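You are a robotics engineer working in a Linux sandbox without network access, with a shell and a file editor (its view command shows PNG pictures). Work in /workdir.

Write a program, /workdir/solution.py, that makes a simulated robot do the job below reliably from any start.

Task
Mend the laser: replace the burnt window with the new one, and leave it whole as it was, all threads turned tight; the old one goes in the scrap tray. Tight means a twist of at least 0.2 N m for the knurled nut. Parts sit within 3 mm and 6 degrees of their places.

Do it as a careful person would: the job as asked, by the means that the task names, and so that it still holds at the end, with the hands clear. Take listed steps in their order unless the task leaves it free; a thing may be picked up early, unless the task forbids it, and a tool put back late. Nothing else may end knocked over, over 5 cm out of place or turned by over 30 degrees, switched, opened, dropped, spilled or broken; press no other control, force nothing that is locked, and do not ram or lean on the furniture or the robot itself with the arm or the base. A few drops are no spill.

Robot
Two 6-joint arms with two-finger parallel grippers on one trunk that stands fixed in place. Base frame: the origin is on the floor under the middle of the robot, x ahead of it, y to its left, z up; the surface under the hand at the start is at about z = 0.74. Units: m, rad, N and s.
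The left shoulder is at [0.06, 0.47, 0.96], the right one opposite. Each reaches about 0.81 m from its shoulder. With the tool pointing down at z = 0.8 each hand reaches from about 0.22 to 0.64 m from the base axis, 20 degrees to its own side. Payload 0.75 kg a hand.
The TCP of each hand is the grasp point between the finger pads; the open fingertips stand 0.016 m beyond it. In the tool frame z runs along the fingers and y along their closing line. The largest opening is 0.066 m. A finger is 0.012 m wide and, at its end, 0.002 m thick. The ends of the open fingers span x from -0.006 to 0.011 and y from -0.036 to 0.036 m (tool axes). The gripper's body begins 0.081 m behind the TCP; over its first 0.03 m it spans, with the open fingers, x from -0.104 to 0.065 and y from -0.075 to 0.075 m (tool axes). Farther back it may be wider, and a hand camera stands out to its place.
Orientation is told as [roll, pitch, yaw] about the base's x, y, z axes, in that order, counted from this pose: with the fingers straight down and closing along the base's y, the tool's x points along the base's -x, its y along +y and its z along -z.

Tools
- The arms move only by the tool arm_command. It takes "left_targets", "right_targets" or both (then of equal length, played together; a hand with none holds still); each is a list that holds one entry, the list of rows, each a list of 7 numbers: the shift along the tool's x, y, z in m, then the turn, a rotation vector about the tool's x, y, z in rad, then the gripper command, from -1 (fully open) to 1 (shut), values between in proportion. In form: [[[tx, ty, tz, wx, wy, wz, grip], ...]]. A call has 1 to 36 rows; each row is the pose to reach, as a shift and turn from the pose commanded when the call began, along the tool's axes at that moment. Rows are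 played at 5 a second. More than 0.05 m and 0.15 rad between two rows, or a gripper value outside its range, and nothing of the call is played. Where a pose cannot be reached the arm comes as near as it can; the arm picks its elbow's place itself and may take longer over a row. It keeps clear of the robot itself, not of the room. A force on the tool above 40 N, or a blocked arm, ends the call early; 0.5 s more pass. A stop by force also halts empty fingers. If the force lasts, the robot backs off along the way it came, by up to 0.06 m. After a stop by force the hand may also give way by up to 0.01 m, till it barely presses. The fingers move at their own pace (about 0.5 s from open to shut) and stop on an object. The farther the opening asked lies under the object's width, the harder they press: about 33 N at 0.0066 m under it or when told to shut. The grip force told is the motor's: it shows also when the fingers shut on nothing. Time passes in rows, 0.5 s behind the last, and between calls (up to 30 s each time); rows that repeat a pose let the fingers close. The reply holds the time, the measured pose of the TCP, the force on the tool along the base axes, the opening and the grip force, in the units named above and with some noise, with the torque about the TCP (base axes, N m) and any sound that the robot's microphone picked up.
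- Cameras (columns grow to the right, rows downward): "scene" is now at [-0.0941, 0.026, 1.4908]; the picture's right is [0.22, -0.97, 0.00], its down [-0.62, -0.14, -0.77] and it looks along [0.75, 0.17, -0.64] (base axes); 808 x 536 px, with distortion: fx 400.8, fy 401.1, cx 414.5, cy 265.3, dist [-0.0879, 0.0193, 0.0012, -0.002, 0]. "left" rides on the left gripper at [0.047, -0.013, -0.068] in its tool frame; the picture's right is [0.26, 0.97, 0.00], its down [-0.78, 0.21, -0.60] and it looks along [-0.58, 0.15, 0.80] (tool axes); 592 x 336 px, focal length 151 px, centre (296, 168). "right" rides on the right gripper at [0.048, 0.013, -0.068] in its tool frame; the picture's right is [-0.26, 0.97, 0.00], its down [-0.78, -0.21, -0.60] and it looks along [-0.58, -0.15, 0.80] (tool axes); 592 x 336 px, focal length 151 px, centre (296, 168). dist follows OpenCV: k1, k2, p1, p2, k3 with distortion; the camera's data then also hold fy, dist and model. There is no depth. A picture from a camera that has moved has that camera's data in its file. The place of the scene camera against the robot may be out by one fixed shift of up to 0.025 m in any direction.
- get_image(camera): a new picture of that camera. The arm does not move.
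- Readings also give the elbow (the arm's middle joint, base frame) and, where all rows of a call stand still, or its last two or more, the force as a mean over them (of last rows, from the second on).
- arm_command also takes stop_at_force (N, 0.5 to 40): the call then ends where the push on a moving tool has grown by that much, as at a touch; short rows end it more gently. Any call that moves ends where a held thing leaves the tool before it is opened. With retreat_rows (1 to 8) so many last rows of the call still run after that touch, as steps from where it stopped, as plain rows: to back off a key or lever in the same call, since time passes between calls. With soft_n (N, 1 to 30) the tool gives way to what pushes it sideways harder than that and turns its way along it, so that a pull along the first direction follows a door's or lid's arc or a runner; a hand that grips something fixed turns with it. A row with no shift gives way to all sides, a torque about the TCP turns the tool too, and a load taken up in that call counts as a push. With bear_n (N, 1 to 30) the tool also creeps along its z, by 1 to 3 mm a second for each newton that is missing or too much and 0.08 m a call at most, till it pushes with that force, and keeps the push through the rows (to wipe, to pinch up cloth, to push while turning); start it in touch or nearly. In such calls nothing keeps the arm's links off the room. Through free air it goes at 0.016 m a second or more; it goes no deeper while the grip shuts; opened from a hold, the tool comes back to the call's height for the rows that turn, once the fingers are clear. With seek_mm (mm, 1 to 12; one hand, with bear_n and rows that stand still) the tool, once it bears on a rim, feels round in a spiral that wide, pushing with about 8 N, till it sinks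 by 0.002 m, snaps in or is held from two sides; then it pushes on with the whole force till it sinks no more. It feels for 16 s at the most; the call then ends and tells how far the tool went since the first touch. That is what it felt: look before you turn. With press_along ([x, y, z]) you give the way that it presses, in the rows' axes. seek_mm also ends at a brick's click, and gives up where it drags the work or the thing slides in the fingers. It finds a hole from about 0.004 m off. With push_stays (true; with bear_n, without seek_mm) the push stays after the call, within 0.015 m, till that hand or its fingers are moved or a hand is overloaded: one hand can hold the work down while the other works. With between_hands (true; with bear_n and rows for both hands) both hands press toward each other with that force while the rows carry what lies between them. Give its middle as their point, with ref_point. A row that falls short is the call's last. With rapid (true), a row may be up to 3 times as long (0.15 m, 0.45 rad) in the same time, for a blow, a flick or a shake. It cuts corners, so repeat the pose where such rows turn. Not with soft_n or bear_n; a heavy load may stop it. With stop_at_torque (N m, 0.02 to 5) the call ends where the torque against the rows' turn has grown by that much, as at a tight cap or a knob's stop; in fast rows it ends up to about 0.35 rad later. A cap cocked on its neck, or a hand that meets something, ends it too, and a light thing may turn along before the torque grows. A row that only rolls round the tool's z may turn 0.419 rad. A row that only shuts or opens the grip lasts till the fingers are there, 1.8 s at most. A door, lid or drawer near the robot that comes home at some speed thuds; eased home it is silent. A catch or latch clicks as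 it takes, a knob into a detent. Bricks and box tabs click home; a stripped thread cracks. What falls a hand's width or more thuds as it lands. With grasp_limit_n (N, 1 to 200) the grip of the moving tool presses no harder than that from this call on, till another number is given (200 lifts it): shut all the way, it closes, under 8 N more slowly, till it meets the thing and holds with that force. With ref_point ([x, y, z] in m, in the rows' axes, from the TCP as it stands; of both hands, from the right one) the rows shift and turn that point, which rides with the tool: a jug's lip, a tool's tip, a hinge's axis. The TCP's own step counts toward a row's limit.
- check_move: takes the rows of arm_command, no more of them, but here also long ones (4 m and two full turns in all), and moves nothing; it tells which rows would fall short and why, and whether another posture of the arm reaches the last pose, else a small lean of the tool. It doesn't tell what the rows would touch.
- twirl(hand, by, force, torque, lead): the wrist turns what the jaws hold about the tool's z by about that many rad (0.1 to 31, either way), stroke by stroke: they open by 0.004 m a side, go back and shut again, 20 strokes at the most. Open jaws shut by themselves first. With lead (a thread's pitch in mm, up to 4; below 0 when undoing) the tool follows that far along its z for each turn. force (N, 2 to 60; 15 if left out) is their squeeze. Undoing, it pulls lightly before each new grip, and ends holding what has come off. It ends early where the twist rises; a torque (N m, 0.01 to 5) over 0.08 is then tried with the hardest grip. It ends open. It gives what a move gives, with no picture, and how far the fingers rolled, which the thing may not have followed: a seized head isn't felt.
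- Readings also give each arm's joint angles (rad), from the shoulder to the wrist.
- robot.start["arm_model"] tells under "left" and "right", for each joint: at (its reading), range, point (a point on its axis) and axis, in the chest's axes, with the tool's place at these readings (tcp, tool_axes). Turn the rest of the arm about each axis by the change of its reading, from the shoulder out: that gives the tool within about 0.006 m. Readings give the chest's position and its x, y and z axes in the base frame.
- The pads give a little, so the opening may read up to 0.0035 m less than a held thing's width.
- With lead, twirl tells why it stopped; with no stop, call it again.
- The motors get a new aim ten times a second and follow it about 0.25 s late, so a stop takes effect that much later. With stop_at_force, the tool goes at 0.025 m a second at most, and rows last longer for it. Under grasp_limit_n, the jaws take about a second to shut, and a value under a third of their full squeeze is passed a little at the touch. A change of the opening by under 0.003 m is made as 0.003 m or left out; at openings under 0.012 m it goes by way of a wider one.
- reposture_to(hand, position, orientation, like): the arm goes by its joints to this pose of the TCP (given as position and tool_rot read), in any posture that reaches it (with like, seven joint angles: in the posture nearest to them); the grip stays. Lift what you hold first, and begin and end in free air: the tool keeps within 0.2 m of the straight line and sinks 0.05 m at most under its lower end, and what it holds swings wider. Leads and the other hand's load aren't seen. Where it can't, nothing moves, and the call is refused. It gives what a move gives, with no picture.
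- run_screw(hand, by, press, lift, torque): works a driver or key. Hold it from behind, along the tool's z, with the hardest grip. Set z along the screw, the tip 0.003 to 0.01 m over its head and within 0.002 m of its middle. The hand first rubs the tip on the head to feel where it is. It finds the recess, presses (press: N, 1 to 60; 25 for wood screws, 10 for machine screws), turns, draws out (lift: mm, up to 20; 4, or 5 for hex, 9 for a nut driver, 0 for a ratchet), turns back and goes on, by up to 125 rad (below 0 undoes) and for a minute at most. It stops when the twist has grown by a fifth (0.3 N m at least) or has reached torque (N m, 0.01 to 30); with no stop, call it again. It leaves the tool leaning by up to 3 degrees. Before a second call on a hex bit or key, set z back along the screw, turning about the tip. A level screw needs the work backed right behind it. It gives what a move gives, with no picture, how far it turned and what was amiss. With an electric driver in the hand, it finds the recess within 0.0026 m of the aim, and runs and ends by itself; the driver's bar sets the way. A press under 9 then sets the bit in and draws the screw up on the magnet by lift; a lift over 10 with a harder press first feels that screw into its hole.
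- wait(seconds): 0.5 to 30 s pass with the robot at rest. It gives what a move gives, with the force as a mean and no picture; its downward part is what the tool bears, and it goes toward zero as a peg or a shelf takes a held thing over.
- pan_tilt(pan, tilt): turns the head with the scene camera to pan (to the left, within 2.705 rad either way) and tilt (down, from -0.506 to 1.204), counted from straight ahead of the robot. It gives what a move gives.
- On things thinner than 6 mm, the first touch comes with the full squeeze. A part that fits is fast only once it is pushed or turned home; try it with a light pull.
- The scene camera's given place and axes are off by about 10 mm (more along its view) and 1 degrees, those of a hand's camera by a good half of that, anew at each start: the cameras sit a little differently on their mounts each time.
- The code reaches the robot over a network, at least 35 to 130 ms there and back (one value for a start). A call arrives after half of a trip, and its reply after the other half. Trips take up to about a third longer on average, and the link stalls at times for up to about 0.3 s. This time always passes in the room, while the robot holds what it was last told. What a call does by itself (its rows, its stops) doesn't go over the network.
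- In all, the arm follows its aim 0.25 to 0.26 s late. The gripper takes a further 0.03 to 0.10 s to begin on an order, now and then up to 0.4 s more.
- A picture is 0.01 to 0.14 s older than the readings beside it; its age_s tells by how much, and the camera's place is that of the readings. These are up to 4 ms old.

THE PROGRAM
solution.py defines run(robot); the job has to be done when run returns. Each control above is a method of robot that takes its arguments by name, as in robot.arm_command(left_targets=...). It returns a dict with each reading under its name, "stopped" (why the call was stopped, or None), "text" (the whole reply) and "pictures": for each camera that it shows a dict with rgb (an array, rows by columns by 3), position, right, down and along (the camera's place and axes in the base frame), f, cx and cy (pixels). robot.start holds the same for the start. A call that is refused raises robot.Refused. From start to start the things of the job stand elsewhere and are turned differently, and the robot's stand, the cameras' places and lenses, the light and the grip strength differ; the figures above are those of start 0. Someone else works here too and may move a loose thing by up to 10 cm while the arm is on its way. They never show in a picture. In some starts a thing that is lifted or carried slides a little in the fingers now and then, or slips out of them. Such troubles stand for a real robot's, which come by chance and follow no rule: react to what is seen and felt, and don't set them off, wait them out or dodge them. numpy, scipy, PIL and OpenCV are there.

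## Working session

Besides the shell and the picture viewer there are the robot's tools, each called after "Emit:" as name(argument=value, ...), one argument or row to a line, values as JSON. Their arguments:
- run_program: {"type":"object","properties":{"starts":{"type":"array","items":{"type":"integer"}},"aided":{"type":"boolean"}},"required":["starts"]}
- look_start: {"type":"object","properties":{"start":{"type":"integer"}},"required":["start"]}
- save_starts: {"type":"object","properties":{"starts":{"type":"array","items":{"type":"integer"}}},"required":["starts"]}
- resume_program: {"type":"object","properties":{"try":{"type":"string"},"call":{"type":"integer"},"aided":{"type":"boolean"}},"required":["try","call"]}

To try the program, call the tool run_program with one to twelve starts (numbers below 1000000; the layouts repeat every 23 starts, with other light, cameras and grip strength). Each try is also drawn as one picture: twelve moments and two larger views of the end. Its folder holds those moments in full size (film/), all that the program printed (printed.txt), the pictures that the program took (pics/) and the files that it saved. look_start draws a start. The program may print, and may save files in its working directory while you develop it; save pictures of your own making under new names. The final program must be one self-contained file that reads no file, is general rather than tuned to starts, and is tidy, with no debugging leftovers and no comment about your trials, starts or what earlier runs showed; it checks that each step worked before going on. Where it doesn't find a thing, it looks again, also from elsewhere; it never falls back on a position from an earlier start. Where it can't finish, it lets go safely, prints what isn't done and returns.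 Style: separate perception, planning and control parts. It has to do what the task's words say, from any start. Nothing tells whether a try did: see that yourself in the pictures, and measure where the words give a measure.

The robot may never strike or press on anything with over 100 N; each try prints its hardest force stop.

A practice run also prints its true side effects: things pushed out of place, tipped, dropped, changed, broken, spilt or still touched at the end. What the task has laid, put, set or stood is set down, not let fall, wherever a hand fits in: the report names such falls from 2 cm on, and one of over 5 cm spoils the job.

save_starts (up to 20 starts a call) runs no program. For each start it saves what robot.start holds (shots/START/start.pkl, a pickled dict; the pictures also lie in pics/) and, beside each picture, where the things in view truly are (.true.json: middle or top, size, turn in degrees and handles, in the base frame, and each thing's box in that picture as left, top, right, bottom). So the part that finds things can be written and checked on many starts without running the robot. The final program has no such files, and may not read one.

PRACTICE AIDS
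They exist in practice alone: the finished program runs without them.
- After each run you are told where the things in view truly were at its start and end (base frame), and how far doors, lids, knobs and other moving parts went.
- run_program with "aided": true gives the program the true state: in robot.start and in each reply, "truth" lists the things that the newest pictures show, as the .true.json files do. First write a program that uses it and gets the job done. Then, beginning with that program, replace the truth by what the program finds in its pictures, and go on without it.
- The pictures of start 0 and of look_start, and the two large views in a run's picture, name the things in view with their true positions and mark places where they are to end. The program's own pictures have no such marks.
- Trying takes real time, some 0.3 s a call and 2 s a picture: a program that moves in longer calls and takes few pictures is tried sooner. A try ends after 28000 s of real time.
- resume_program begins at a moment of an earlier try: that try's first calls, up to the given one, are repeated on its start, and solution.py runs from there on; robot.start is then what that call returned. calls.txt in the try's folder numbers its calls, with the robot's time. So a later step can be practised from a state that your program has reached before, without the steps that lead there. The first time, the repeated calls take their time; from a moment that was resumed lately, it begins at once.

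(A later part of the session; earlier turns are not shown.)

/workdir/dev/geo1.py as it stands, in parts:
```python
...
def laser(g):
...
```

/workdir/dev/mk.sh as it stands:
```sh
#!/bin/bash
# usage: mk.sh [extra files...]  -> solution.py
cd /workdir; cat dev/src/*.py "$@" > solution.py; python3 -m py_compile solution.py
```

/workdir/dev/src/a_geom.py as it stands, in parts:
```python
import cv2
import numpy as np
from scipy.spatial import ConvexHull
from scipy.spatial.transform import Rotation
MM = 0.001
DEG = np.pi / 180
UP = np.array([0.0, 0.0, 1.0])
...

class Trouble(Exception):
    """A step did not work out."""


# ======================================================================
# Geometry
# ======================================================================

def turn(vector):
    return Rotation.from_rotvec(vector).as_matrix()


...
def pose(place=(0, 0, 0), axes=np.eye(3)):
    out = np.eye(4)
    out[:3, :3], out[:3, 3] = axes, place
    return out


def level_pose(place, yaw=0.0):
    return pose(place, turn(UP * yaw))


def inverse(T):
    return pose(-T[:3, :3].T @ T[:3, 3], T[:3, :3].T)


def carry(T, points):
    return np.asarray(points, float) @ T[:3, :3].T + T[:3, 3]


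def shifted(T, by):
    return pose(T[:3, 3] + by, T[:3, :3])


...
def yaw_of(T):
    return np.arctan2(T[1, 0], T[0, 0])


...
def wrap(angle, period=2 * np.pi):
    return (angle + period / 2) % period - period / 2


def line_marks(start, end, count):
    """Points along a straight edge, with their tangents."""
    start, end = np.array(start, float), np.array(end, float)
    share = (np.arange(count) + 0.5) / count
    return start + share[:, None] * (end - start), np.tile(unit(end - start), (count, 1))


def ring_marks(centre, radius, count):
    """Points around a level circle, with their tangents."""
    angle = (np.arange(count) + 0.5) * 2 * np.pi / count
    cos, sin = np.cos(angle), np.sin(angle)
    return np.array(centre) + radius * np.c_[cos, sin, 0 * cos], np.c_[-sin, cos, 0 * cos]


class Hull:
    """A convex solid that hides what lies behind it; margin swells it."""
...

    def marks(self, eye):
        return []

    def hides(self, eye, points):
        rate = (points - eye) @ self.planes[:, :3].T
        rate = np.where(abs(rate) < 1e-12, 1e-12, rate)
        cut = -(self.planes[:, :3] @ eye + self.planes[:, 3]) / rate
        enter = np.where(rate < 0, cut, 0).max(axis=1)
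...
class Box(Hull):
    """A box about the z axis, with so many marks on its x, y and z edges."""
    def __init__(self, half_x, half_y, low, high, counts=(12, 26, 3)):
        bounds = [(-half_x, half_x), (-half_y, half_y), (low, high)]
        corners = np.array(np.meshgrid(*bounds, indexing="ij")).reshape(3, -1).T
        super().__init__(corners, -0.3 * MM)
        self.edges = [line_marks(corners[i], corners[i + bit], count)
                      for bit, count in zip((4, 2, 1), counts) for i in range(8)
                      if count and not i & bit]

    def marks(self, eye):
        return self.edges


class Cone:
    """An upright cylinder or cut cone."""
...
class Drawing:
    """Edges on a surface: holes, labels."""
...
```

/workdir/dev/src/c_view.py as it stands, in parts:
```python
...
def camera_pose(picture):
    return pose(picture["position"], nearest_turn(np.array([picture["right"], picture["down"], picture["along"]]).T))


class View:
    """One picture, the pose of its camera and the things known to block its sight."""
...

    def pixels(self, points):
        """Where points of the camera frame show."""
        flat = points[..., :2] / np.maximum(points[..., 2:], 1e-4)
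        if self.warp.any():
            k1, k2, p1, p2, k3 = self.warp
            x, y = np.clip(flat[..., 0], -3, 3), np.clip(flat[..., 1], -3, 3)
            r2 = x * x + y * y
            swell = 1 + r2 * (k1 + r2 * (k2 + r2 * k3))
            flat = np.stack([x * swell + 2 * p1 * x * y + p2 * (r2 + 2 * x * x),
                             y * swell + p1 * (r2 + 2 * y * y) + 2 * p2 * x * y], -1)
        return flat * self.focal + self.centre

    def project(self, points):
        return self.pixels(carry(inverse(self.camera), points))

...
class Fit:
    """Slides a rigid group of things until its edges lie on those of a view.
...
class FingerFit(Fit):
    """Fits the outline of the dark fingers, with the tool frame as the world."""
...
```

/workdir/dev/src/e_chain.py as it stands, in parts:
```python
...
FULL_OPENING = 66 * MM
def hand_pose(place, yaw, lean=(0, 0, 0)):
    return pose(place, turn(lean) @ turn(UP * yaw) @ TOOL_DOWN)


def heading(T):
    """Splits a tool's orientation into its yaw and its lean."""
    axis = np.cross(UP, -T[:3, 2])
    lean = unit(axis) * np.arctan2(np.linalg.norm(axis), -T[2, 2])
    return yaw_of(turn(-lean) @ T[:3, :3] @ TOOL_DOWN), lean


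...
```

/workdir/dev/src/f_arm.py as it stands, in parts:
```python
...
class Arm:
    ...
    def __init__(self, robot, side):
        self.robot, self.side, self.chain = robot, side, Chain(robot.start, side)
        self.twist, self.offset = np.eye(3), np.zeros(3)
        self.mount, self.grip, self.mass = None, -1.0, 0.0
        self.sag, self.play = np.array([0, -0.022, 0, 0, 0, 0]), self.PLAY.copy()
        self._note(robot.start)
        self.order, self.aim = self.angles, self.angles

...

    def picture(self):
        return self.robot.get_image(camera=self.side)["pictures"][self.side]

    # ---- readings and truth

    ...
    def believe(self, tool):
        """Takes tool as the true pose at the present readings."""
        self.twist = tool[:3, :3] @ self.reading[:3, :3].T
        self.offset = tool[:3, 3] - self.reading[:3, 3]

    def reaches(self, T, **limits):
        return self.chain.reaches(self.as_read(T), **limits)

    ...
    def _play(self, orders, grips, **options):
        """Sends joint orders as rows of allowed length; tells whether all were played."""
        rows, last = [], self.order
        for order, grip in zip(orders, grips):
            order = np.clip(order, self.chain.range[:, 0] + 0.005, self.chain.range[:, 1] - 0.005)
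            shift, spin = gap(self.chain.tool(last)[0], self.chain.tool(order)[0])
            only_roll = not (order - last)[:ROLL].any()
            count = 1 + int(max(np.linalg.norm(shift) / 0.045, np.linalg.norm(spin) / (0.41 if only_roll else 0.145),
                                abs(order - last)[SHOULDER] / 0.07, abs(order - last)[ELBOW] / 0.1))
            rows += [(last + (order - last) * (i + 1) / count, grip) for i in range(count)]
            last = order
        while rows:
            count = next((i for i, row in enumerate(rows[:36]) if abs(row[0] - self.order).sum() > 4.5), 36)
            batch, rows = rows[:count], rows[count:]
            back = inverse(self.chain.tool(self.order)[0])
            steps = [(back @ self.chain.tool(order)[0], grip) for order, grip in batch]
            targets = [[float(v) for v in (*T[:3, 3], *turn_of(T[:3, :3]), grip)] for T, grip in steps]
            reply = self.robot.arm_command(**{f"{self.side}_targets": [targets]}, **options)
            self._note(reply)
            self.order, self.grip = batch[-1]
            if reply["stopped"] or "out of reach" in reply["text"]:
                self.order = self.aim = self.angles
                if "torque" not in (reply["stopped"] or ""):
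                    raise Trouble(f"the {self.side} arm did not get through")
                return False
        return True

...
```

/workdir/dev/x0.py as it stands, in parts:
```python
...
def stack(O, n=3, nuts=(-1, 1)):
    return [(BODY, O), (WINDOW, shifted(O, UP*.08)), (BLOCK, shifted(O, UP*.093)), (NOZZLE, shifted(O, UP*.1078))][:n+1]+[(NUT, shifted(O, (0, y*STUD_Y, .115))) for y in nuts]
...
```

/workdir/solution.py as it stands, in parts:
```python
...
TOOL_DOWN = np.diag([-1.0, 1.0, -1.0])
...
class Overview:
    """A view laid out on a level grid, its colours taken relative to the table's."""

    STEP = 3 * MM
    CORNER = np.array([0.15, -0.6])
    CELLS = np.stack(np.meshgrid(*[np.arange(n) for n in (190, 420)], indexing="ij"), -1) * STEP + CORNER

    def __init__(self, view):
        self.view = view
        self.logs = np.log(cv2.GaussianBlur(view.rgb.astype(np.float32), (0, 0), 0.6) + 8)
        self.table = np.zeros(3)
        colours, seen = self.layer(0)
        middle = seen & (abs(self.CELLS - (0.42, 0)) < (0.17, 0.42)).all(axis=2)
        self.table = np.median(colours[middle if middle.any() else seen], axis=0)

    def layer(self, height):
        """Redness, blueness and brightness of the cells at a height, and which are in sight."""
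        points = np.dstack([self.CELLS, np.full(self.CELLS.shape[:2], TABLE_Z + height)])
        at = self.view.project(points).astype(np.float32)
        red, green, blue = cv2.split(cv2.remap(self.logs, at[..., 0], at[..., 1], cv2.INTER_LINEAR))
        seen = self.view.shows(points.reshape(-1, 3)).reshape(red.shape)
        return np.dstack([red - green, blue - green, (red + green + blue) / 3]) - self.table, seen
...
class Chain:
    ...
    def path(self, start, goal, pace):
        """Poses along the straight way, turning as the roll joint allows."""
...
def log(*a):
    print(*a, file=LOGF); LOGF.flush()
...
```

View /tmp/m.png

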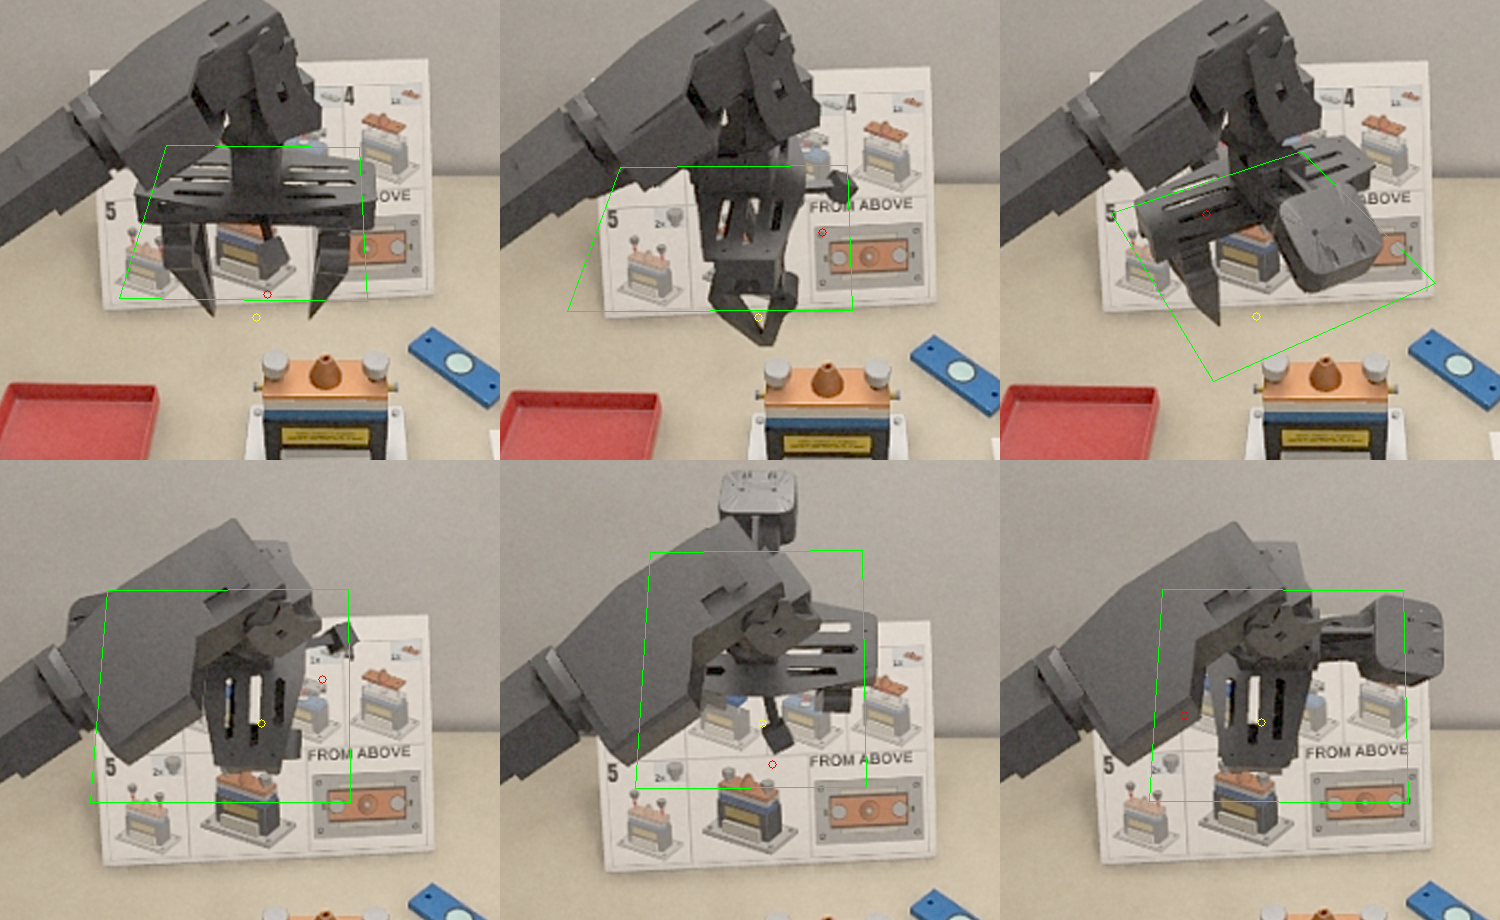

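```bash
cd /workdir; cp -r dev/src dev/src_old; python3 - <<'E'
p='dev/src/a_geom.py'; s=open(p).read()
s=s.replace('''import cv2
import numpy as np
''','''"""Replaces the burnt window of the laser.

The nuts, the nozzle and the air jet block come off and are parked on the
table, the burnt window goes into the scrap tray, and the laser is put together
again on the new window. The file holds, in this order: geometry, the shapes of
the things, perception, planning, control and the job itself.
"""

import itertools
from collections import namedtuple

import cv2
import numpy as np
''')
s=s.replace('''class Trouble(Exception):
    """A step did not work out."""
''','''class Trouble(Exception):
    """A step did not work out."""


class Slipped(Trouble):
    """The held thing has left the fingers."""
''')
s=s.replace('''def line_marks(''','''def ramp(value, start, end):
    return np.clip((value - start) / (end - start), 0, 1)


def grid(*axes):
    return np.array(list(itertools.product(*axes)), float)


def apart(T, other):
    """The level distance between two poses."""
    return np.linalg.norm(T[:2, 3] - other[:2, 3])


def line_marks(''',1)
s=s.replace('''        bounds = [(-half_x, half_x), (-half_y, half_y), (low, high)]
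        corners = np.array(np.meshgrid(*bounds, indexing="ij")).reshape(3, -1).T
''','''        corners = grid((-half_x, half_x), (-half_y, half_y), (low, high))
''')
s=s.replace('''    def marks(self, eye):
        return []

''','''    def marks(self, eye):
        return []

    def clearance(self, points):
        return (points @ self.planes[:, :3].T + self.planes[:, 3]).max(axis=1).min()

''',1)
open(p,'w').write(s)
E
cat > dev/src/b_model.py <<'E'
# ======================================================================
# What the things look like. Each has its origin in the middle of its
# underside, z up and y along its length.
# ======================================================================

TABLE_Z = 0.74
STUD_Y, STUD_TOP = 48 * MM, 126 * MM
THREAD_START = 121 * MM
BODY_TOP, LASER_TOP = 80 * MM, 147 * MM
PLATE_X, PLATE_Y = 22 * MM, 60 * MM
NUT_NECK, NUT_HEIGHT, NUT_RADIUS = 13 * MM, 25.6 * MM, 12.7 * MM
TRAY_FLOOR = 4 * MM


def plate_shape(thickness, *extras):
    holes = [ring_marks((0, y, thickness), 4 * MM, 10) for y in (-STUD_Y, STUD_Y)]
    return [Box(PLATE_X, PLATE_Y, 0, thickness), Drawing(*holes), *extras]


def body_shape():
    label = np.array([(-25.5, -43.4, 43.4), (-25.5, 43.4, 43.4), (-25.5, 43.4, 69.8), (-25.5, -43.4, 69.8)]) * MM
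    shape = [Box(49.2 * MM, 84.2 * MM, 0, 9.6 * MM, (24, 36, 0)),
             Box(25.4 * MM, 60.3 * MM, 9.6 * MM, BODY_TOP, (12, 26, 12)),
             Box(35.3 * MM, 44.4 * MM, 9.6 * MM, 35.6 * MM, (14, 14, 3)),
             Drawing(*[line_marks(label[i - 1], label[i], (5, 20)[i % 2]) for i in range(4)])]
    shape += [Cone((x * 38.2 * MM, y * 75 * MM), 9.6 * MM, 14.8 * MM, 4.2 * MM, counts=(8, 1))
              for x in (-1, 1) for y in (-1, 1)]
    for y in (-STUD_Y, STUD_Y):
        shape += [Cone((0, y), BODY_TOP, STUD_TOP - 1.5 * MM, 3 * MM, counts=(6, 10)),
                  Cone((0, y), STUD_TOP - 1.5 * MM, STUD_TOP, 3 * MM, 1.8 * MM, counts=(6, 1))]
    return shape


BODY = body_shape()
BODY_BULK = BODY[:3] + [Box(4 * MM, STUD_Y + 4 * MM, BODY_TOP, STUD_TOP)]


# How well colours match; they come as redness, blueness and brightness against the table.
def red(colours):
    return ramp(colours[..., 0], 0.45, 0.75) * ramp(colours[..., 1], -0.3, -0.15)


def copper(colours):
    return ramp(colours[..., 0], 0.1, 0.25) * ramp(colours[..., 1], -0.03, -0.15)


def blue(colours):
    return ramp(colours[..., 1] - colours[..., 0], 0.45, 0.8)


def grey(colours):
    return ramp(colours[..., 1] - colours[..., 0], 0.08, 0.17) * (1 - blue(colours)) * ramp(colours[..., 2], -1.4, -0.9)


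def bare(colours):
    return (abs(colours[..., 0]) < 0.09) & (abs(colours[..., 1]) < 0.09)


# half: half the outline; level: the height at which its colour is looked for; width: what the
# fingers read on it; tips: how far over its underside the fingertips hold it.
Kind = namedtuple("Kind", "shape colour half height level mass width tips")
NUT = Kind([Cone((0, 0), 0, NUT_NECK, 6.7 * MM, counts=(12, 4)),
            Cone((0, 0), NUT_NECK, NUT_HEIGHT, NUT_RADIUS, counts=(36, 6))],
           grey, (NUT_RADIUS, NUT_RADIUS), NUT_HEIGHT, 19 * MM, 0.05, 24.3 * MM, 12 * MM)
NOZZLE = Kind(plate_shape(7.2 * MM, Cone((0, 0), 7.2 * MM, 35.2 * MM, 16 * MM, 6.7 * MM)),
              copper, (PLATE_X, PLATE_Y), 35.2 * MM, 5 * MM, 0.5, 43.5 * MM, 2.5 * MM)
BLOCK = Kind(plate_shape(14.8 * MM), grey, (PLATE_X, PLATE_Y), 14.8 * MM, 8 * MM, 0.25, 43.5 * MM, 4.5 * MM)
WINDOW = Kind(plate_shape(13 * MM, Drawing(ring_marks((0, 0, 13 * MM), 15 * MM, 16))),
              blue, (PLATE_X, PLATE_Y), 13 * MM, 7 * MM, 0.2, 43.5 * MM, 5 * MM)
TRAY = Kind([Box(55 * MM, 85 * MM, 0, 30 * MM, (20, 30, 0))], red, (55 * MM, 85 * MM), 30 * MM, 15 * MM, 0, 0, 0)

# A finger in the tool frame, y counted outward from its pad: the two corners
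# of its end, then points on its far edge and on its back.
FINGER = np.array([(8.3, 0.5, 16.5), (-1.3, 0.1, 15.3), (-25.6, 6.7, -51.8), (18.7, 25.8, -37.9)]) * MM
FINGER_BLADE = np.vstack([FINGER, np.array([(18.7, 2, -37.9), (-25.6, 30, -51.8)]) * MM])
FINGER_ROOT = np.array([(x, y, z) for y in (3, 31) for x, z in
                        ((16, -30), (25, -36), (25, -50), (5, -85), (-30, -85), (-27, -52))]) * MM
FINGERTIP = np.array([3.5, 0, 16]) * MM
# The near face of the gripper's body: its rail, and the bracket that crosses it.
PALM = np.vstack([grid(np.linspace(-28, 28, 7), np.linspace(-75, 75, 19), [-81]),
                  grid(np.linspace(-104, 65, 22), np.linspace(-28, 28, 7), [-81])]) * MM


def finger_shape(opening):
    return [Hull((part + (0, opening / 2, 0)) * (1, side, 1), 1.2 * MM)
            for part in (FINGER_BLADE, FINGER_ROOT) for side in (-1, 1)]


def finger_points(opening):
    """Points spread over both fingers."""
    pairs = np.array([pair for part in (FINGER_BLADE, FINGER_ROOT) for pair in itertools.combinations(part, 2)])
    points = np.vstack([pairs[:, 0] + share * (pairs[:, 1] - pairs[:, 0]) for share in np.linspace(0, 1, 6)])
    return np.vstack([(points + (0, opening / 2, 0)) * (1, side, 1) for side in (-1, 1)])


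def finger_marks(opening):
    """Marks on the fingers' outline; the tangents run with the dark side on one hand."""
    edges = []
    for side in (-1, 1):
        corner = (FINGER + (0, opening / 2, 0)) * (1, side, 1)
        for i, j, count, begin, end in ((0, 1, 5, 0.2, 0.8), (1, 2, 24, 0.04, 0.9), (3, 0, 16, 0.3, 0.95)):
            run = corner[j] - corner[i]
            points, tangents = line_marks(corner[i] + begin * run, corner[i] + end * run, count)
            edges.append((points, tangents * side))
    return [np.vstack(part) for part in zip(*edges)]


E
cat > dev/src/d_survey.py <<'E'
# ======================================================================
# Perception: finding things by their colour, and the cameras on the hands
# ======================================================================

class Overview:
    """A view laid out on a level grid, its colours taken relative to the table's."""

    STEP = 3 * MM
    CORNER = np.array([0.15, -0.6])
    CELLS = np.stack(np.meshgrid(np.arange(190), np.arange(420), indexing="ij"), -1) * STEP + CORNER
    RIM = 11 * MM

    def __init__(self, view):
        self.view = view
        self.logs = np.log(cv2.GaussianBlur(view.rgb.astype(np.float32), (0, 0), 0.6) + 8)
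        self.table = np.zeros(3, np.float32)
        colours, seen = self.layer(0)
        lit = seen & (abs(self.CELLS - (0.42, 0)) < (0.2, 0.5)).all(axis=2) & (colours[..., 2] > np.log(45))
        if lit.any():
            self.table = np.median(colours[lit], axis=0)

    def sample(self, points):
        """Redness, blueness and brightness at rows of points, and which are in sight."""
        at = self.view.project(points).astype(np.float32)
        r, g, b = cv2.split(cv2.remap(self.logs, at[..., 0], at[..., 1], cv2.INTER_LINEAR))
        seen = self.view.shows(points.reshape(-1, 3)).reshape(r.shape)
        return np.dstack([r - g, b - g, (r + g + b) / 3]) - self.table, seen

    def layer(self, height):
        return self.sample(np.dstack([self.CELLS, np.full(self.CELLS.shape[:2], TABLE_Z + height)]))

    def bare_table(self):
        """Which cells show nothing but the table."""
        colours, seen = self.layer(0)
        return seen & bare(cv2.blur(colours, (3, 3)))

    def patch(self, T, half, height):
        """The colours seen on a level patch of a thing."""
        points = grid(np.linspace(-half[0], half[0], 9), np.linspace(-half[1], half[1], 15), [height])
        colours, seen = self.sample(carry(T, points)[None])
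        return colours[seen]

    def shows(self, kind, T):
        """Whether the colour of that kind shows at a pose."""
        colours = self.patch(T, np.array(kind.half) * 0.75, kind.height if kind is NUT else 2 * kind.level)
        return len(colours) > 10 and kind.colour(colours).mean() > 0.4

    def is_clear(self, T):
        """Whether the glass of a window is pale, not sooty."""
        colours = self.patch(T, (6 * MM, 6 * MM), WINDOW.height)
        return len(colours) > 10 and np.median(colours[:, 2]) > -0.35

    def search(self, kind, height=0.0, count=4):
        """The poses at which a patch of that kind's colour and outline stands out, the best first."""
        colours, seen = self.layer(height + kind.level)
        match, seen = (kind.colour(colours) * seen).astype(np.float32), seen.astype(np.float32)
        reach = int((np.hypot(*kind.half) + 2 * self.RIM) / self.STEP)
        around = np.stack(np.mgrid[-reach:reach + 1, -reach:reach + 1], -1) * self.STEP
        yaws = [0.0] if kind is NUT else np.arange(-90, 90, 5) * DEG
        merits = []
        for yaw in yaws:
            local = around @ turn(UP * yaw)[:2, :2]
            beyond = np.linalg.norm(local, axis=2) - NUT_RADIUS if kind is NUT else (abs(local) - kind.half).max(axis=2)
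            inner = ramp(beyond, self.STEP / 2, -self.STEP / 2)
            means = []
            for mask, least in ((inner, 0.55), ((beyond < self.RIM + self.STEP) * ramp(beyond, 0, self.STEP), 0.35)):
                mask = (mask / mask.sum()).astype(np.float32)
                means.append(cv2.filter2D(match, -1, mask) / np.maximum(cv2.filter2D(seen, -1, mask), least))
            merits.append(means[0] - means[1])
        merit, best_yaw = np.max(merits, axis=0), np.argmax(merits, axis=0)
        found = []
        while len(found) < count and merit.max() > 0.4:
            cell = np.unravel_index(merit.argmax(), merit.shape)
            found.append(level_pose((*self.CELLS[cell], TABLE_Z + height), yaws[best_yaw[cell]]))
            merit[np.linalg.norm(self.CELLS - self.CELLS[cell], axis=2) < kind.half[1] + self.RIM] = 0
        return found


def fit_thing(view, shape, T, doubt, tries=4):
    """The pose of a thing that is expected at T, or None if it does not show there."""
    fit = Fit(view, [(shape, T)], T, doubt, tries)
    return fit.motion @ T if fit.score > 0.55 and fit.count >= 20 else None


class Eye:
    """The camera on a hand. Its fingers tell how it is mounted, the laser where the hand truly is."""

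    def __init__(self, robot, arm):
        self.robot, self.arm, self.mount = robot, arm, None

    def _picture(self):
        return self.robot.get_image(camera=self.arm.side)["pictures"][self.arm.side]

    def calibrate(self):
        picture = self._picture()
        view = View(picture, inverse(self.arm.reading) @ camera_pose(picture))
        fit = FingerFit(view, self.arm.opening, [0.006] * 3 + [4 * MM, 4 * MM, 10 * MM])
        if fit.score > 0.75:
            self.mount = inverse(fit.motion) @ view.camera
        return self.mount is not None

    def view(self):
        tool = self.arm.tool
        return View(self._picture(), tool @ self.mount, [(finger_shape(max(self.arm.opening, 0)), tool)])

    def sight(self, view, things, angle, distance, tries=3):
        """Corrects the arm's pose by things whose places are known; tells whether they showed."""
        tool = self.arm.tool
        fit = Fit(view, things, pose(tool[:3, 3]), [angle] * 3 + [distance] * 3, tries)
        if fit.score < 0.55 or fit.count < 25:
            return False
        self.arm.believe(inverse(fit.motion) @ tool)
        view.correct(inverse(fit.motion))
        return True


E
python3 - <<'E'
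p='/workdir/dev/src/c_view.py'; s=open(p).read()
s=s.replace('''    def pixels(self, points):''','''    def correct(self, motion):
        """Moves the camera, and the screens that ride with it."""
        self.camera = motion @ self.camera
        self.screens = [(shape, motion @ T) for shape, T in self.screens]

    def pixels(self, points):''')
open(p,'w').write(s)
p='/workdir/dev/src/f_arm.py'; s=open(p).read()
s=s.replace("        self.mount, self.grip, self.mass = None, -1.0, 0.0\n","        self.grip, self.mass = -1.0, 0.0\n")
s=s.replace('''    def picture(self):
        return self.robot.get_image(camera=self.side)["pictures"][self.side]

''','')
s=s.replace('''                if "torque" not in (reply["stopped"] or ""):
                    raise Trouble(f"the {self.side} arm did not get through")
''','''                if "left the tool" in (reply["stopped"] or ""):
                    raise Slipped("it slipped out of the fingers")
                if "stop_at_torque" not in options or "torque" not in (reply["stopped"] or ""):
                    raise Trouble(f"the {self.side} arm did not get through")
''')
open(p,'w').write(s)
E
grep -h -o "stopped in row[^\[]*" runs/*/log.txt | sed 's/[0-9.]\+/N/g' | cut -c1-260 | sort | uniq -c
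dev/mk.sh; cat > /tmp/c.py <<'E'
import sys; sys.path.insert(0,'/workdir')
from solution import *
import pickle, time
np.set_printoptions(precision=0, suppress=True, linewidth=200)
for L in range(23):
    d=pickle.load(open(f'surv/{L}.pkl','rb')); v=View(d['pic'],camera_pose(d['pic']))
    tr={t['name']:t for t in d['truth'] if 'centre' in t}
    t=time.time(); o=Overview(v); s=f'{L} '
    for c in o.search(NOZZLE,.1078):
        O=shifted(c,-UP*.1078)
        th=[(BODY,O),(WINDOW.shape,shifted(O,UP*.08)),(BLOCK.shape,shifted(O,UP*.093)),(NOZZLE.shape,c)]+[(NUT.shape,O@pose((0,y,.115))) for y in (-STUD_Y,STUD_Y)]
        f=Fit(v,th,O,[.01,.01,.06,.008,.006,.008],6)
        e=((f.motion@O)[:3,3]-np.array(tr['copper nozzle']['centre']))*1000
        s+=f'[{f.score:.2f} {e[:2]} {yaw_of(f.motion@O)/DEG:.0f}]'
        if abs(e[:2]).max()<60: E=e*[1,1,0]/1000; TH=[(a,f.motion@b) for a,b in th]
    v.screens=TH
    for k,n in ((WINDOW,'new window'),(TRAY,'scrap tray')):
        for c in o.search(k):
            s+=f' | {n[:3]} {((c[:3,3]-E-tr[n]["centre"])*1000)[:2]} {wrap(yaw_of(c)/DEG-tr[n]["yaw"]-90,180):.0f}' if n in tr else ' | ?'
            if k is WINDOW: s+=f' {o.is_clear(c)}'
    s+=f' nuts {len(o.search(NUT))} blocks {len(o.search(BLOCK))} {time.time()-t:.1f}s'
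    print(s)
E
python3 /tmp/c.py
```

```text
     31 stopped in row N (left hand): the force on the tool passed its limit at N N (the readings are from after the stop); the commanded pose is now the measured one 
      1 stopped in row N (left hand): the held thing left the tool; the commanded pose is now the measured one 
      1 stopped in row N (left hand): the torque grew by the amount asked; the commanded pose is now the measured one 
0 [0.81 [20. -1.] 1][0.30 [270. -32.] -75] | new [36. -6.] -4 True | scr [ 6. 54.] -90 | scr [ 36. -39.] -90 nuts 4 blocks 4 3.7s
1 [0.84 [-13.   6.] 1] | new [14. -4.] 2 True | scr [15. 11.] 5 nuts 4 blocks 4 3.3s
2 [0.82 [-18. -12.] -1][0.35 [ 118. -208.] -8] | new [ 2. -1.] -2 True | scr [14.  5.] -5 nuts 4 blocks 4 3.3s
3 [0.85 [11. 16.] 0][0.34 [238. -78.] 26] | new [ 9. -2.] 2 True | scr [18. 10.] 5 nuts 4 blocks 4 3.1s
4 [0.80 [-18. -17.] 0][0.32 [ 206. -182.] -5] | new [11. -3.] 2 True | scr [14.  4.] 5 nuts 4 blocks 4 3.2s
5 [0.81 [-1. -3.] 0][0.33 [ 174. -100.] 18] | new [ 7. -2.] 1 True | scr [7. 4.] 5 nuts 4 blocks 4 3.3s
6 [0.81 [-19.  13.] -0][0.27 [219.  -5.] -93] | new [17. -4.] 2 True | scr [25. 15.] 5 nuts 4 blocks 3 3.3s
7 [0.83 [-15.   7.] 0] | new [-5.  3.] 2 True | scr [2. 1.] 5 nuts 4 blocks 4 3.1s
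8 [0.81 [-23.   6.] -0][0.37 [ 173. -107.] -10] | new [13. -1.] -1 True | scr [19. 13.] 5 nuts 4 blocks 4 3.3s
9 [0.84 [8. 9.] 0][0.38 [  97. -145.] -7] | new [ 3. -2.] 2 True | scr [9. 5.] 5 nuts 4 blocks 4 3.4s
10 [0.80 [-14. -16.] -0][0.34 [186. -61.] 15] | new [-1.  2.] 0 True | scr [4. 0.] 0 nuts 4 blocks 4 3.4s
11 [0.83 [ 0. 23.] 0][0.29 [ 193. -207.] 7] | new [1. 1.] -1 True | scr [8. 3.] 5 nuts 4 blocks 4 3.2s
12 [0.80 [13.  7.] -0][0.43 [179. -65.] 1] | new [-15.   6.] 1 True | scr [-8. -5.] 0 nuts 4 blocks 4 3.3s
13 [0.84 [17. -1.] -0][0.34 [ 173. -150.] 11] | new [-3. -0.] 0 True | scr [ 6. -0.] 0 nuts 4 blocks 4 3.2s
14 [0.81 [ -8. -20.] 1][0.26 [ 224. -219.] -73] | new [20. -3.] 3 True | scr [14.  9.] 5 nuts 4 blocks 2 3.2s
15 [0.82 [14.  9.] -0][0.30 [ 183. -162.] 16] | new [ 7. -5.] 1 True | scr [21. 11.] 5 nuts 4 blocks 4 3.1s
16 [0.81 [1. 8.] 1][0.35 [270.   9.] -87] | new [12. -7.] -2 True | scr [7. 6.] 5 nuts 4 blocks 4 3.3s
17 [0.83 [-14.   7.] 1] | new [11. -4.] 1 True | scr [16. 10.] 5 nuts 4 blocks 4 3.1s
18 [0.82 [-7. -2.] 0][0.42 [138. -51.] 4] | new [ 2. -1.] 1 True | scr [6. 4.] 5 nuts 4 blocks 4 3.3s
19 [0.82 [ -1. -23.] 0][0.31 [ 274. -227.] 79] | new [ 9. -0.] -2 True | scr [27. 13.] 0 nuts 4 blocks 4 3.3s
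20 [0.84 [10. -4.] 1][0.36 [ 141. -233.] 11] | new [ 8. -1.] -2 True | new [65. 44.] -7 True | scr [13.  8.] 5 nuts 4 blocks 4 3.3s
21 [0.79 [-2. 15.] 1][0.36 [ 154. -168.] -13] | new [ 8. -2.] -2 True | scr [14. 10.] 5 nuts 4 blocks 3 3.2s
22 [0.82 [-1. 12.] 0][0.34 [ 143. -227.] -1] | new [16. -9.] 0 True | scr [21. 11.] 5 nuts 4 blocks 4 3.1s
```

```bash
cd /workdir; sed -i 's/merits.append(means\[0\] - means\[1\])/merits.append(means[0] - 1.5 * means[1])/' dev/src/d_survey.py; sed -i 's/return ramp(colours\[..., 0\], 0.45, 0.75) \* ramp(colours\[..., 1\], -0.3, -0.15)/return ramp(colours[..., 0] + colours[..., 1], 0.4, 0.7) * ramp(colours[..., 0], 0.3, 0.5)/' dev/src/b_model.py; dev/mk.sh; cat > /tmp/c.py <<'E'
import sys; sys.path.insert(0,'/workdir')
from solution import *
import pickle, time
np.set_printoptions(precision=0, suppress=True, linewidth=200)
for L in range(23):
    d=pickle.load(open(f'surv/{L}.pkl','rb')); v=View(d['pic'],camera_pose(d['pic']))
    tr={t['name']:t for t in d['truth'] if 'centre' in t}
    t=time.time(); o=Overview(v); s=f'{L} '
    for c in o.search(NOZZLE,.1078)[:1]:
        O=shifted(c,-UP*.1078)
        th=[(BODY,O),(WINDOW.shape,shifted(O,UP*.08)),(BLOCK.shape,shifted(O,UP*.093)),(NOZZLE.shape,c)]+[(NUT.shape,O@pose((0,y,.115))) for y in (-STUD_Y,STUD_Y)]
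        f=Fit(v,th,O,[.01,.01,.06,.008,.006,.0003],6)
        e=((f.motion@O)[:3,3]-np.array(tr['copper nozzle']['centre']))*1000
        s+=f'[{f.score:.2f} {e[:2]} {yaw_of(f.motion@O)/DEG:.0f}]'
        if abs(e[:2]).max()<60: E=e*[1,1,0]/1000; TH=[(a,f.motion@b) for a,b in th]
    v.screens=TH
    for k,n in ((WINDOW,'new window'),(TRAY,'scrap tray')):
        for c in o.search(k):
            f=Fit(v,[(k.shape,c)],c,[.01,.01,.08,.008,.008,.0003],4); c=f.motion@c
            s+=f' | {n[:3]} {f.score:.2f} {((c[:3,3]-E-tr[n]["centre"])*1000)[:2]} {wrap(yaw_of(c)/DEG-tr[n]["yaw"]-90,180):.0f}' if n in tr else ' | ?'
    s+=f' nuts {[(c[:2,3]*100).round().tolist() for c in o.search(NUT)]} blocks {len(o.search(BLOCK))} {o.patch(c,(.03,.05),.004).mean(0)*100}'
    print(s)
E
python3 /tmp/c.py
```

```text
0 [0.63 [41.  3.] 1] | new 0.73 [ 12. -11.] 1 | scr 0.29 [-6. 41.] -89 nuts [[60.0, -15.0], [62.0, -5.0], [52.0, 9.0], [52.0, -7.0]] blocks 4 [104.  11. -73.]
1 [0.78 [-5.  6.] 1] | new 0.80 [ 6. -3.] 2 | scr 0.84 [-1.  8.] 1 nuts [[50.0, -22.0], [47.0, 9.0], [47.0, -6.0]] blocks 4 [110.  12. -72.]
2 [0.81 [-15. -12.] -1] | new 0.92 [-1. -1.] -0 | scr 0.63 [5. 3.] -1 nuts [[30.0, -18.0], [46.0, 7.0], [46.0, -7.0]] blocks 4 [110.  12. -71.]
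3 [0.80 [19. 16.] -0] | new 0.91 [ 1. -1.] 1 | scr 0.29 [-27.  39.] -89 nuts [[51.0, -9.0], [50.0, 10.0]] blocks 2 [ 75.   7. -67.]
4 [0.77 [-12. -17.] 0] | new 0.90 [ 3. -4.] 2 | scr 0.66 [-1.  3.] 1 nuts [[43.0, -19.0], [46.0, -8.0], [46.0, 7.0]] blocks 3 [108.  12. -70.]
5 [0.81 [-0. -3.] 0] | new 0.90 [ 5. -3.] -0 | scr 0.59 [-3.  1.] 2 nuts [[42.0, -22.0], [52.0, 3.0], [72.0, -7.0]] blocks 1 [116.  11. -77.]
6 [0.71 [-6. 15.] -1] | new 0.94 [ 3. -6.] -0 | scr 0.41 [26. 39.] 89 nuts [[52.0, -5.0], [52.0, 5.0]] blocks 2 [123.  10. -92.]
7 [0.81 [-19.   7.] 0] | new 0.77 [-2.  5.] 1 | scr 0.63 [-3.  0.] 0 nuts [[48.0, -21.0], [45.0, -5.0], [45.0, 9.0]] blocks 4 [109.  12. -72.]
8 [0.71 [-12.   8.] -0] | new 0.90 [ 1. -4.] -0 | scr 0.35 [22. 38.] 90 nuts [[50.0, -3.0], [46.0, 5.0]] blocks 1 [122.  10. -94.]
9 [0.84 [10.  9.] 0] | new 0.95 [-0. -1.] 0 | scr 0.77 [-2.  3.] 1 nuts [[34.0, -7.0], [48.0, 9.0], [48.0, -5.0]] blocks 0 [110.  11. -70.]
10 [0.79 [-17. -16.] -0] | new 0.82 [2. 1.] -0 | scr 0.67 [-3.  1.] -0 nuts [[31.0, -27.0], [45.0, 7.0], [45.0, -8.0]] blocks 2 [108.  12. -70.]
11 [0.83 [ 0. 23.] 0] | new 0.71 [ 2. -0.] -1 | scr 0.59 [-0.  2.] 1 nuts [[39.0, -16.0], [47.0, 10.0], [47.0, -4.0], [32.0, -12.0]] blocks 4 [111.  12. -71.]
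12 [0.63 [-0.  6.] -1] | new 0.71 [-1.  7.] -0 | scr 0.67 [ -4. -11.] -0 nuts [[53.0, -16.0], [47.0, 9.0], [47.0, -5.0], [49.0, -17.0]] blocks 4 [109.  11. -74.]
13 [0.81 [12. -1.] -0] | new 0.89 [1. 2.] -1 | scr 0.63 [-2.  0.] 0 nuts [[41.0, -28.0], [48.0, 8.0], [48.0, -6.0], [67.0, -60.0]] blocks 4 [109.  11. -72.]
14 [0.74 [  2. -18.] 1] | new 0.87 [10. -4.] 2 | scr 0.70 [-7.  5.] 2 nuts [[56.0, -8.0], [15.0, -60.0], [53.0, 2.0], [52.0, 17.0]] blocks 0 [115.  10. -73.]
15 [0.78 [22.  9.] -0] | new 0.88 [-0. -3.] 0 | scr 0.80 [4. 8.] -1 nuts [[44.0, -18.0], [50.0, 9.0], [50.0, -5.0]] blocks 4 [110.  11. -71.]
16 [0.79 [7. 8.] 1] | new 0.93 [ 5. -7.] 0 | scr 0.57 [-9.  3.] 2 nuts [[32.0, -21.0], [48.0, 9.0], [48.0, -5.0]] blocks 0 [109.  12. -70.]
17 [0.75 [-5.  7.] 0] | new 0.88 [ 1. -3.] 1 | scr 0.79 [-1.  7.] 1 nuts [[32.0, -6.0], [47.0, 9.0], [47.0, -6.0]] blocks 4 [110.  12. -72.]
18 [0.82 [-8. -2.] 0] | new 0.90 [ 1. -1.] 0 | scr 0.63 [-4.  1.] 0 nuts [[29.0, -16.0], [46.0, 8.0], [46.0, -6.0], [72.0, 25.0]] blocks 1 [108.  12. -69.]
19 [0.69 [ 12. -23.] 0] | new 0.82 [-4. -1.] -0 | scr 0.30 [-0. 40.] 89 nuts [[30.0, -4.0], [49.0, 6.0], [49.0, -9.0]] blocks 1 [101.  11. -73.]
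20 [0.82 [16. -3.] 0] | new 0.94 [ 0. -2.] -0 | scr 0.77 [-2.  3.] 1 nuts [[32.0, -2.0], [49.0, 3.0]] blocks 0 [114.  11. -76.]
21 [0.78 [ 3. 15.] 1] | new 0.88 [ 2. -3.] 1 | scr 0.36 [22. 34.] -90 nuts [[33.0, 1.0], [53.0, 5.0]] blocks 1 [121.  10. -92.]
22 [0.74 [ 9. 13.] 1] | new 0.88 [  5. -11.] -0 | scr 0.37 [22. 39.] -90 nuts [[45.0, -29.0], [49.0, -5.0], [49.0, 10.0]] blocks 4 [117.  11. -88.]
```

```bash
cd /workdir; python3 - <<'E'
p='/workdir/dev/src/d_survey.py'; s=open(p).read()
s=s.replace('''            inner = ramp(beyond, self.STEP / 2, -self.STEP / 2)
            means = []
            for mask, least in ((inner, 0.55), ((beyond < self.RIM + self.STEP) * ramp(beyond, 0, self.STEP), 0.35)):
''','''            inner = ramp(beyond, self.STEP / 2, -self.STEP / 2)
            rim = ramp(beyond, 0, 2 * spill) * (beyond < spill + self.RIM)
            means = []
            for mask, least in ((inner, 0.6), (rim, 0.5)):
''')
s=s.replace('''        reach = int((np.hypot(*kind.half) + 2 * self.RIM) / self.STEP)
''','''        spill = min(kind.level, kind.height - kind.level)
        reach = int(np.hypot(*np.add(kind.half, spill + self.RIM)) / self.STEP)
''')
open(p,'w').write(s)
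E
cat > dev/src/e_plan.py <<'E'
# ======================================================================
# Planning: what lies where, how to grip it and where to put it
# ======================================================================

HALF_TURN = level_pose((0, 0, 0), np.pi)
NUT_GRIP = hand_pose((0, 0, NUT.tips + FINGERTIP[2]), 0)


def plate_grip(kind, way, lean=0.25, cant=0.0, along=0.0):
    """The tool's pose on a plate, gripped across; way +1 puts the wrist toward the plate's +y."""
    return hand_pose((0, along, kind.tips), way * np.pi / 2, (-way * lean, cant, 0)) @ pose(-FINGERTIP)


def opening_for(kind):
    """How far the fingers open to come down around a part."""
    return min(kind.width + 20 * MM, FULL_OPENING)


class Part:
    """A loose thing: pose is where it was last seen, seated whether it is on the studs."""

    def __init__(self, name, kind, seat=None, seated=False):
        self.name, self.kind, self.seat, self.seated = name, kind, seat and pose(seat), seated
        self.pose = None
        self.bulk = [Box(kind.half[0], kind.half[1] + (11 * MM if kind is BLOCK else 0), 0, kind.height)]


class Bench:
    """What is known of the things on the table."""

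    NEAREST = 0.295
    CLEARANCE = 5 * MM

    def __init__(self):
        self.laser, self.bare = None, None
        self.tray = Part("scrap tray", TRAY)
        self.new = Part("new window", WINDOW, (0, 0, BODY_TOP))
        self.burnt = Part("burnt window", WINDOW, (0, 0, BODY_TOP), True)
        self.block = Part("air jet block", BLOCK, (0, 0, 93 * MM), True)
        self.nozzle = Part("nozzle", NOZZLE, (0, 0, 107.8 * MM), True)
        self.nuts = [Part(f"{side} nut", NUT, (0, y, 115 * MM), True) for side, y in (("left", STUD_Y), ("right", -STUD_Y))]
        self.parts = [self.tray, self.new, self.burnt, self.block, self.nozzle, *self.nuts]

    def place_laser(self, laser):
        self.laser = laser
        for part in self.parts:
            if part.seated:
                part.pose = self.seat(part)

    def seat(self, part):
        return self.laser @ part.seat

    @property
    def top(self):
        return TABLE_Z + (LASER_TOP if self.nozzle.seated else STUD_TOP)

    def laser_things(self, without=None):
        return [(BODY, self.laser)] + [(p.kind.shape, p.pose) for p in self.parts if p.seated and p is not without]

    def solids(self, without=None):
        return [(BODY_BULK, self.laser)] + [(p.bulk, p.pose) for p in self.parts if p.pose is not None and p is not without]

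    def in_tray(self, part):
        return part.pose is not None and (abs(carry(inverse(self.tray.pose), part.pose[:3, 3])[:2]) < TRAY.half).all()

    def hand_fits(self, arm, T, part):
        """Whether the open hand can be at T and just above it, touching nothing but the part."""
        if not (arm.reaches(T) and arm.reaches(shifted(T, UP * 0.1), stretch=0.62)):
            return False
        points = carry(T, np.vstack([finger_points(opening_for(part.kind)), PALM]))
        if carry(T, PALM)[:, 2].min() < TABLE_Z + 0.025 or points[:, 2].min() < TABLE_Z:
            return False
        walls = self.tray if carry(inverse(self.tray.pose), T[:3, 3])[:2].__abs__().max() < TRAY.half[0] else None
        return all(solid.clearance(carry(inverse(P), points)) > self.CLEARANCE
                   for shape, P in self.solids(part) if not (walls and shape is walls.bulk) for solid in shape)

    def grips(self, arm, part):
        """The tool's possible poses in the frame of a part that lies loose, the easiest first."""
        if part.kind is NUT:
            ahead = yaw_of(part.pose) - arm.chain.sign * np.pi / 2
            options = [(abs(yaw) + 6 * abs(lean), level_pose((0, 0, 0), yaw - ahead) @ pose(NUT_GRIP[:3, 3])
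                        @ hand_pose((0, 0, 0), 0, (0, lean, 0)))
                       for yaw in np.arange(-3, 3.1, 0.5) for lean in (0, 0.2, -0.2, 0.4, -0.4)]
        else:
            facing = 1 if part.pose[1, 1] > 0 else -1
            options = [(abs(lean - 0.25) + 5 * abs(cant) + 12 * abs(along) + 0.2 * (way != facing * arm.chain.sign),
                        plate_grip(part.kind, way, lean, cant, along))
                       for way in (1, -1) for lean in (0.25, 0.1, 0.4, 0.55, 0, -0.15, -0.3, -0.45)
                       for cant in (0, 0.1, -0.1) for along in (0, 0.018, -0.018, 0.034, -0.034)
                       if not along or part.kind is not NOZZLE]
        options.sort(key=lambda option: option[0])
        return (grip for _, grip in options if self.hand_fits(arm, part.pose @ grip, part))

    def room(self, without):
        """For each cell of an Overview, how far the bare table reaches around it."""
        free = self.bare.copy()
        cells = np.dstack([Overview.CELLS, np.zeros(free.shape)])
        for shape, T in self.solids(without):
            local = carry(inverse(level_pose(T[:3, 3], yaw_of(T))), cells)
            free &= (local[..., :2] @ shape[0].planes[:, :2].T + shape[0].planes[:, 3])[
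                ..., abs(shape[0].planes[:, 2]) < 0.5].max(axis=2) > 0
        return cv2.distanceTransform(free.astype(np.uint8), cv2.DIST_L2, 5) * Overview.STEP

    def spots(self, arm, part, grip, helper=None):
        """Poses on the bare table at which the arm can put a part down, the best first.

        With a helper they lie within that arm's reach as well; without one they
        keep to the arm's own side, to leave the middle free.
        """
        room = self.room(part)
        places = grid(np.arange(self.NEAREST, self.laser[0, 3] + 0.02, 0.01), np.arange(-0.5, 0.5, 0.01))
        own = np.linalg.norm(places - arm.chain.shoulder[:2], axis=1)
        other = np.linalg.norm(places * (1, -1) - arm.chain.shoulder[:2], axis=1)
        cost = 4 * np.maximum(own - 0.5, 0) + 4 * np.maximum(0.32 - own, 0)
        if helper:
            cost += 3 * np.maximum(other - 0.5, 0)
        else:
            cost += 3 * np.maximum(0.69 - other, 0) + 0.3 * np.linalg.norm(places - self.laser[:2, 3], axis=1)
        half = np.array(part.kind.half) + (0, 11 * MM if part.kind is BLOCK else 0)
        outline = grid(np.linspace(-half[0], half[0], 3), np.linspace(-half[1], half[1], 7))
        easy = arm.chain.sign * np.pi / 2 - heading(grip)[0]
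        options = []
        for swing in np.arange(-3, 5) * np.pi / 4:
            cells = ((places[:, None] + outline @ turn(UP * (easy + swing))[:2, :2].T - Overview.CORNER) / Overview.STEP)
            least = room[tuple(np.round(cells).astype(int).T)].min(axis=0)
            total = cost + 0.12 * abs(swing) - 6 * np.minimum(least, 0.045)
            options += [(total[i], i, easy + swing) for i in np.flatnonzero(least > 0.022)]
        for _, i, yaw in sorted(options)[:600]:
            spot = level_pose((*places[i], TABLE_Z), yaw)
            if self.hand_fits(arm, spot @ grip, part) and (part.kind is not NOZZLE or own[i] < 0.53):
                yield spot


E
echo ok
```

```text
ok
```

```bash
cd /workdir; mv dev/src/e_plan.py /tmp/e_plan_draft.py; dev/mk.sh; cat > /tmp/c.py <<'E'
import sys; sys.path.insert(0,'/workdir')
from solution import *
import pickle, time
np.set_printoptions(precision=2, suppress=True, linewidth=200)
P=[p for p in pickle.load(open('runs/032_start0/pics.pkl','rb')) if p['n'] in (100,105)]
import glob; fs=sorted(glob.glob('runs/032_start0/pics/*left.png')); allp=pickle.load(open('runs/032_start0/pics.pkl','rb'))
ns={}; exec(open('runs/032_start0/state106.py').read(),ns); S=ns['STATE'][0]
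out=[]
for p,f in zip(allp,fs[-len(allp):]):
    if p['n'] not in (100,105): continue
    pic=dict(p['pic'],rgb=cv2.imread(f)[...,::-1]); r=p['read']
    T=pose(np.array(r['left_position'])+S['offset'], np.array(S['twist'])@Rotation.from_euler('xyz',r['left_tool_rot']).as_matrix()@TOOL_DOWN)
    v=View(pic,T@np.array(S['mount']),[(finger_shape(r['left_width']),T)])
    c=pose((.448,.28,.74)); f=Fit(v,[(TRAY.shape,c)],c,[.01,.01,.03,.005,.005,.002],4); print(f.score,f.count,f.change*1000)
    im=cv2.resize(np.ascontiguousarray(pic['rgb'][...,::-1]),None,fx=2.5,fy=2.5)
    for q in v.project(v.marks([(TRAY.shape,f.motion@c)])[0]): cv2.circle(im,tuple(((q+.5)*2.5).astype(int).tolist()),2,(0,255,0),-1)
    out.append(im[:,330:1130])
cv2.imwrite('/tmp/m.png',np.hstack(out))
E
python3 /tmp/c.py
```

```text
0.7226506477303998 50 [ -2.24  -3.67 -14.6    1.85   4.17  -2.48]
0.877566447936148 77 [-5.05 -1.25  4.63  1.53  2.77 -1.51]
```

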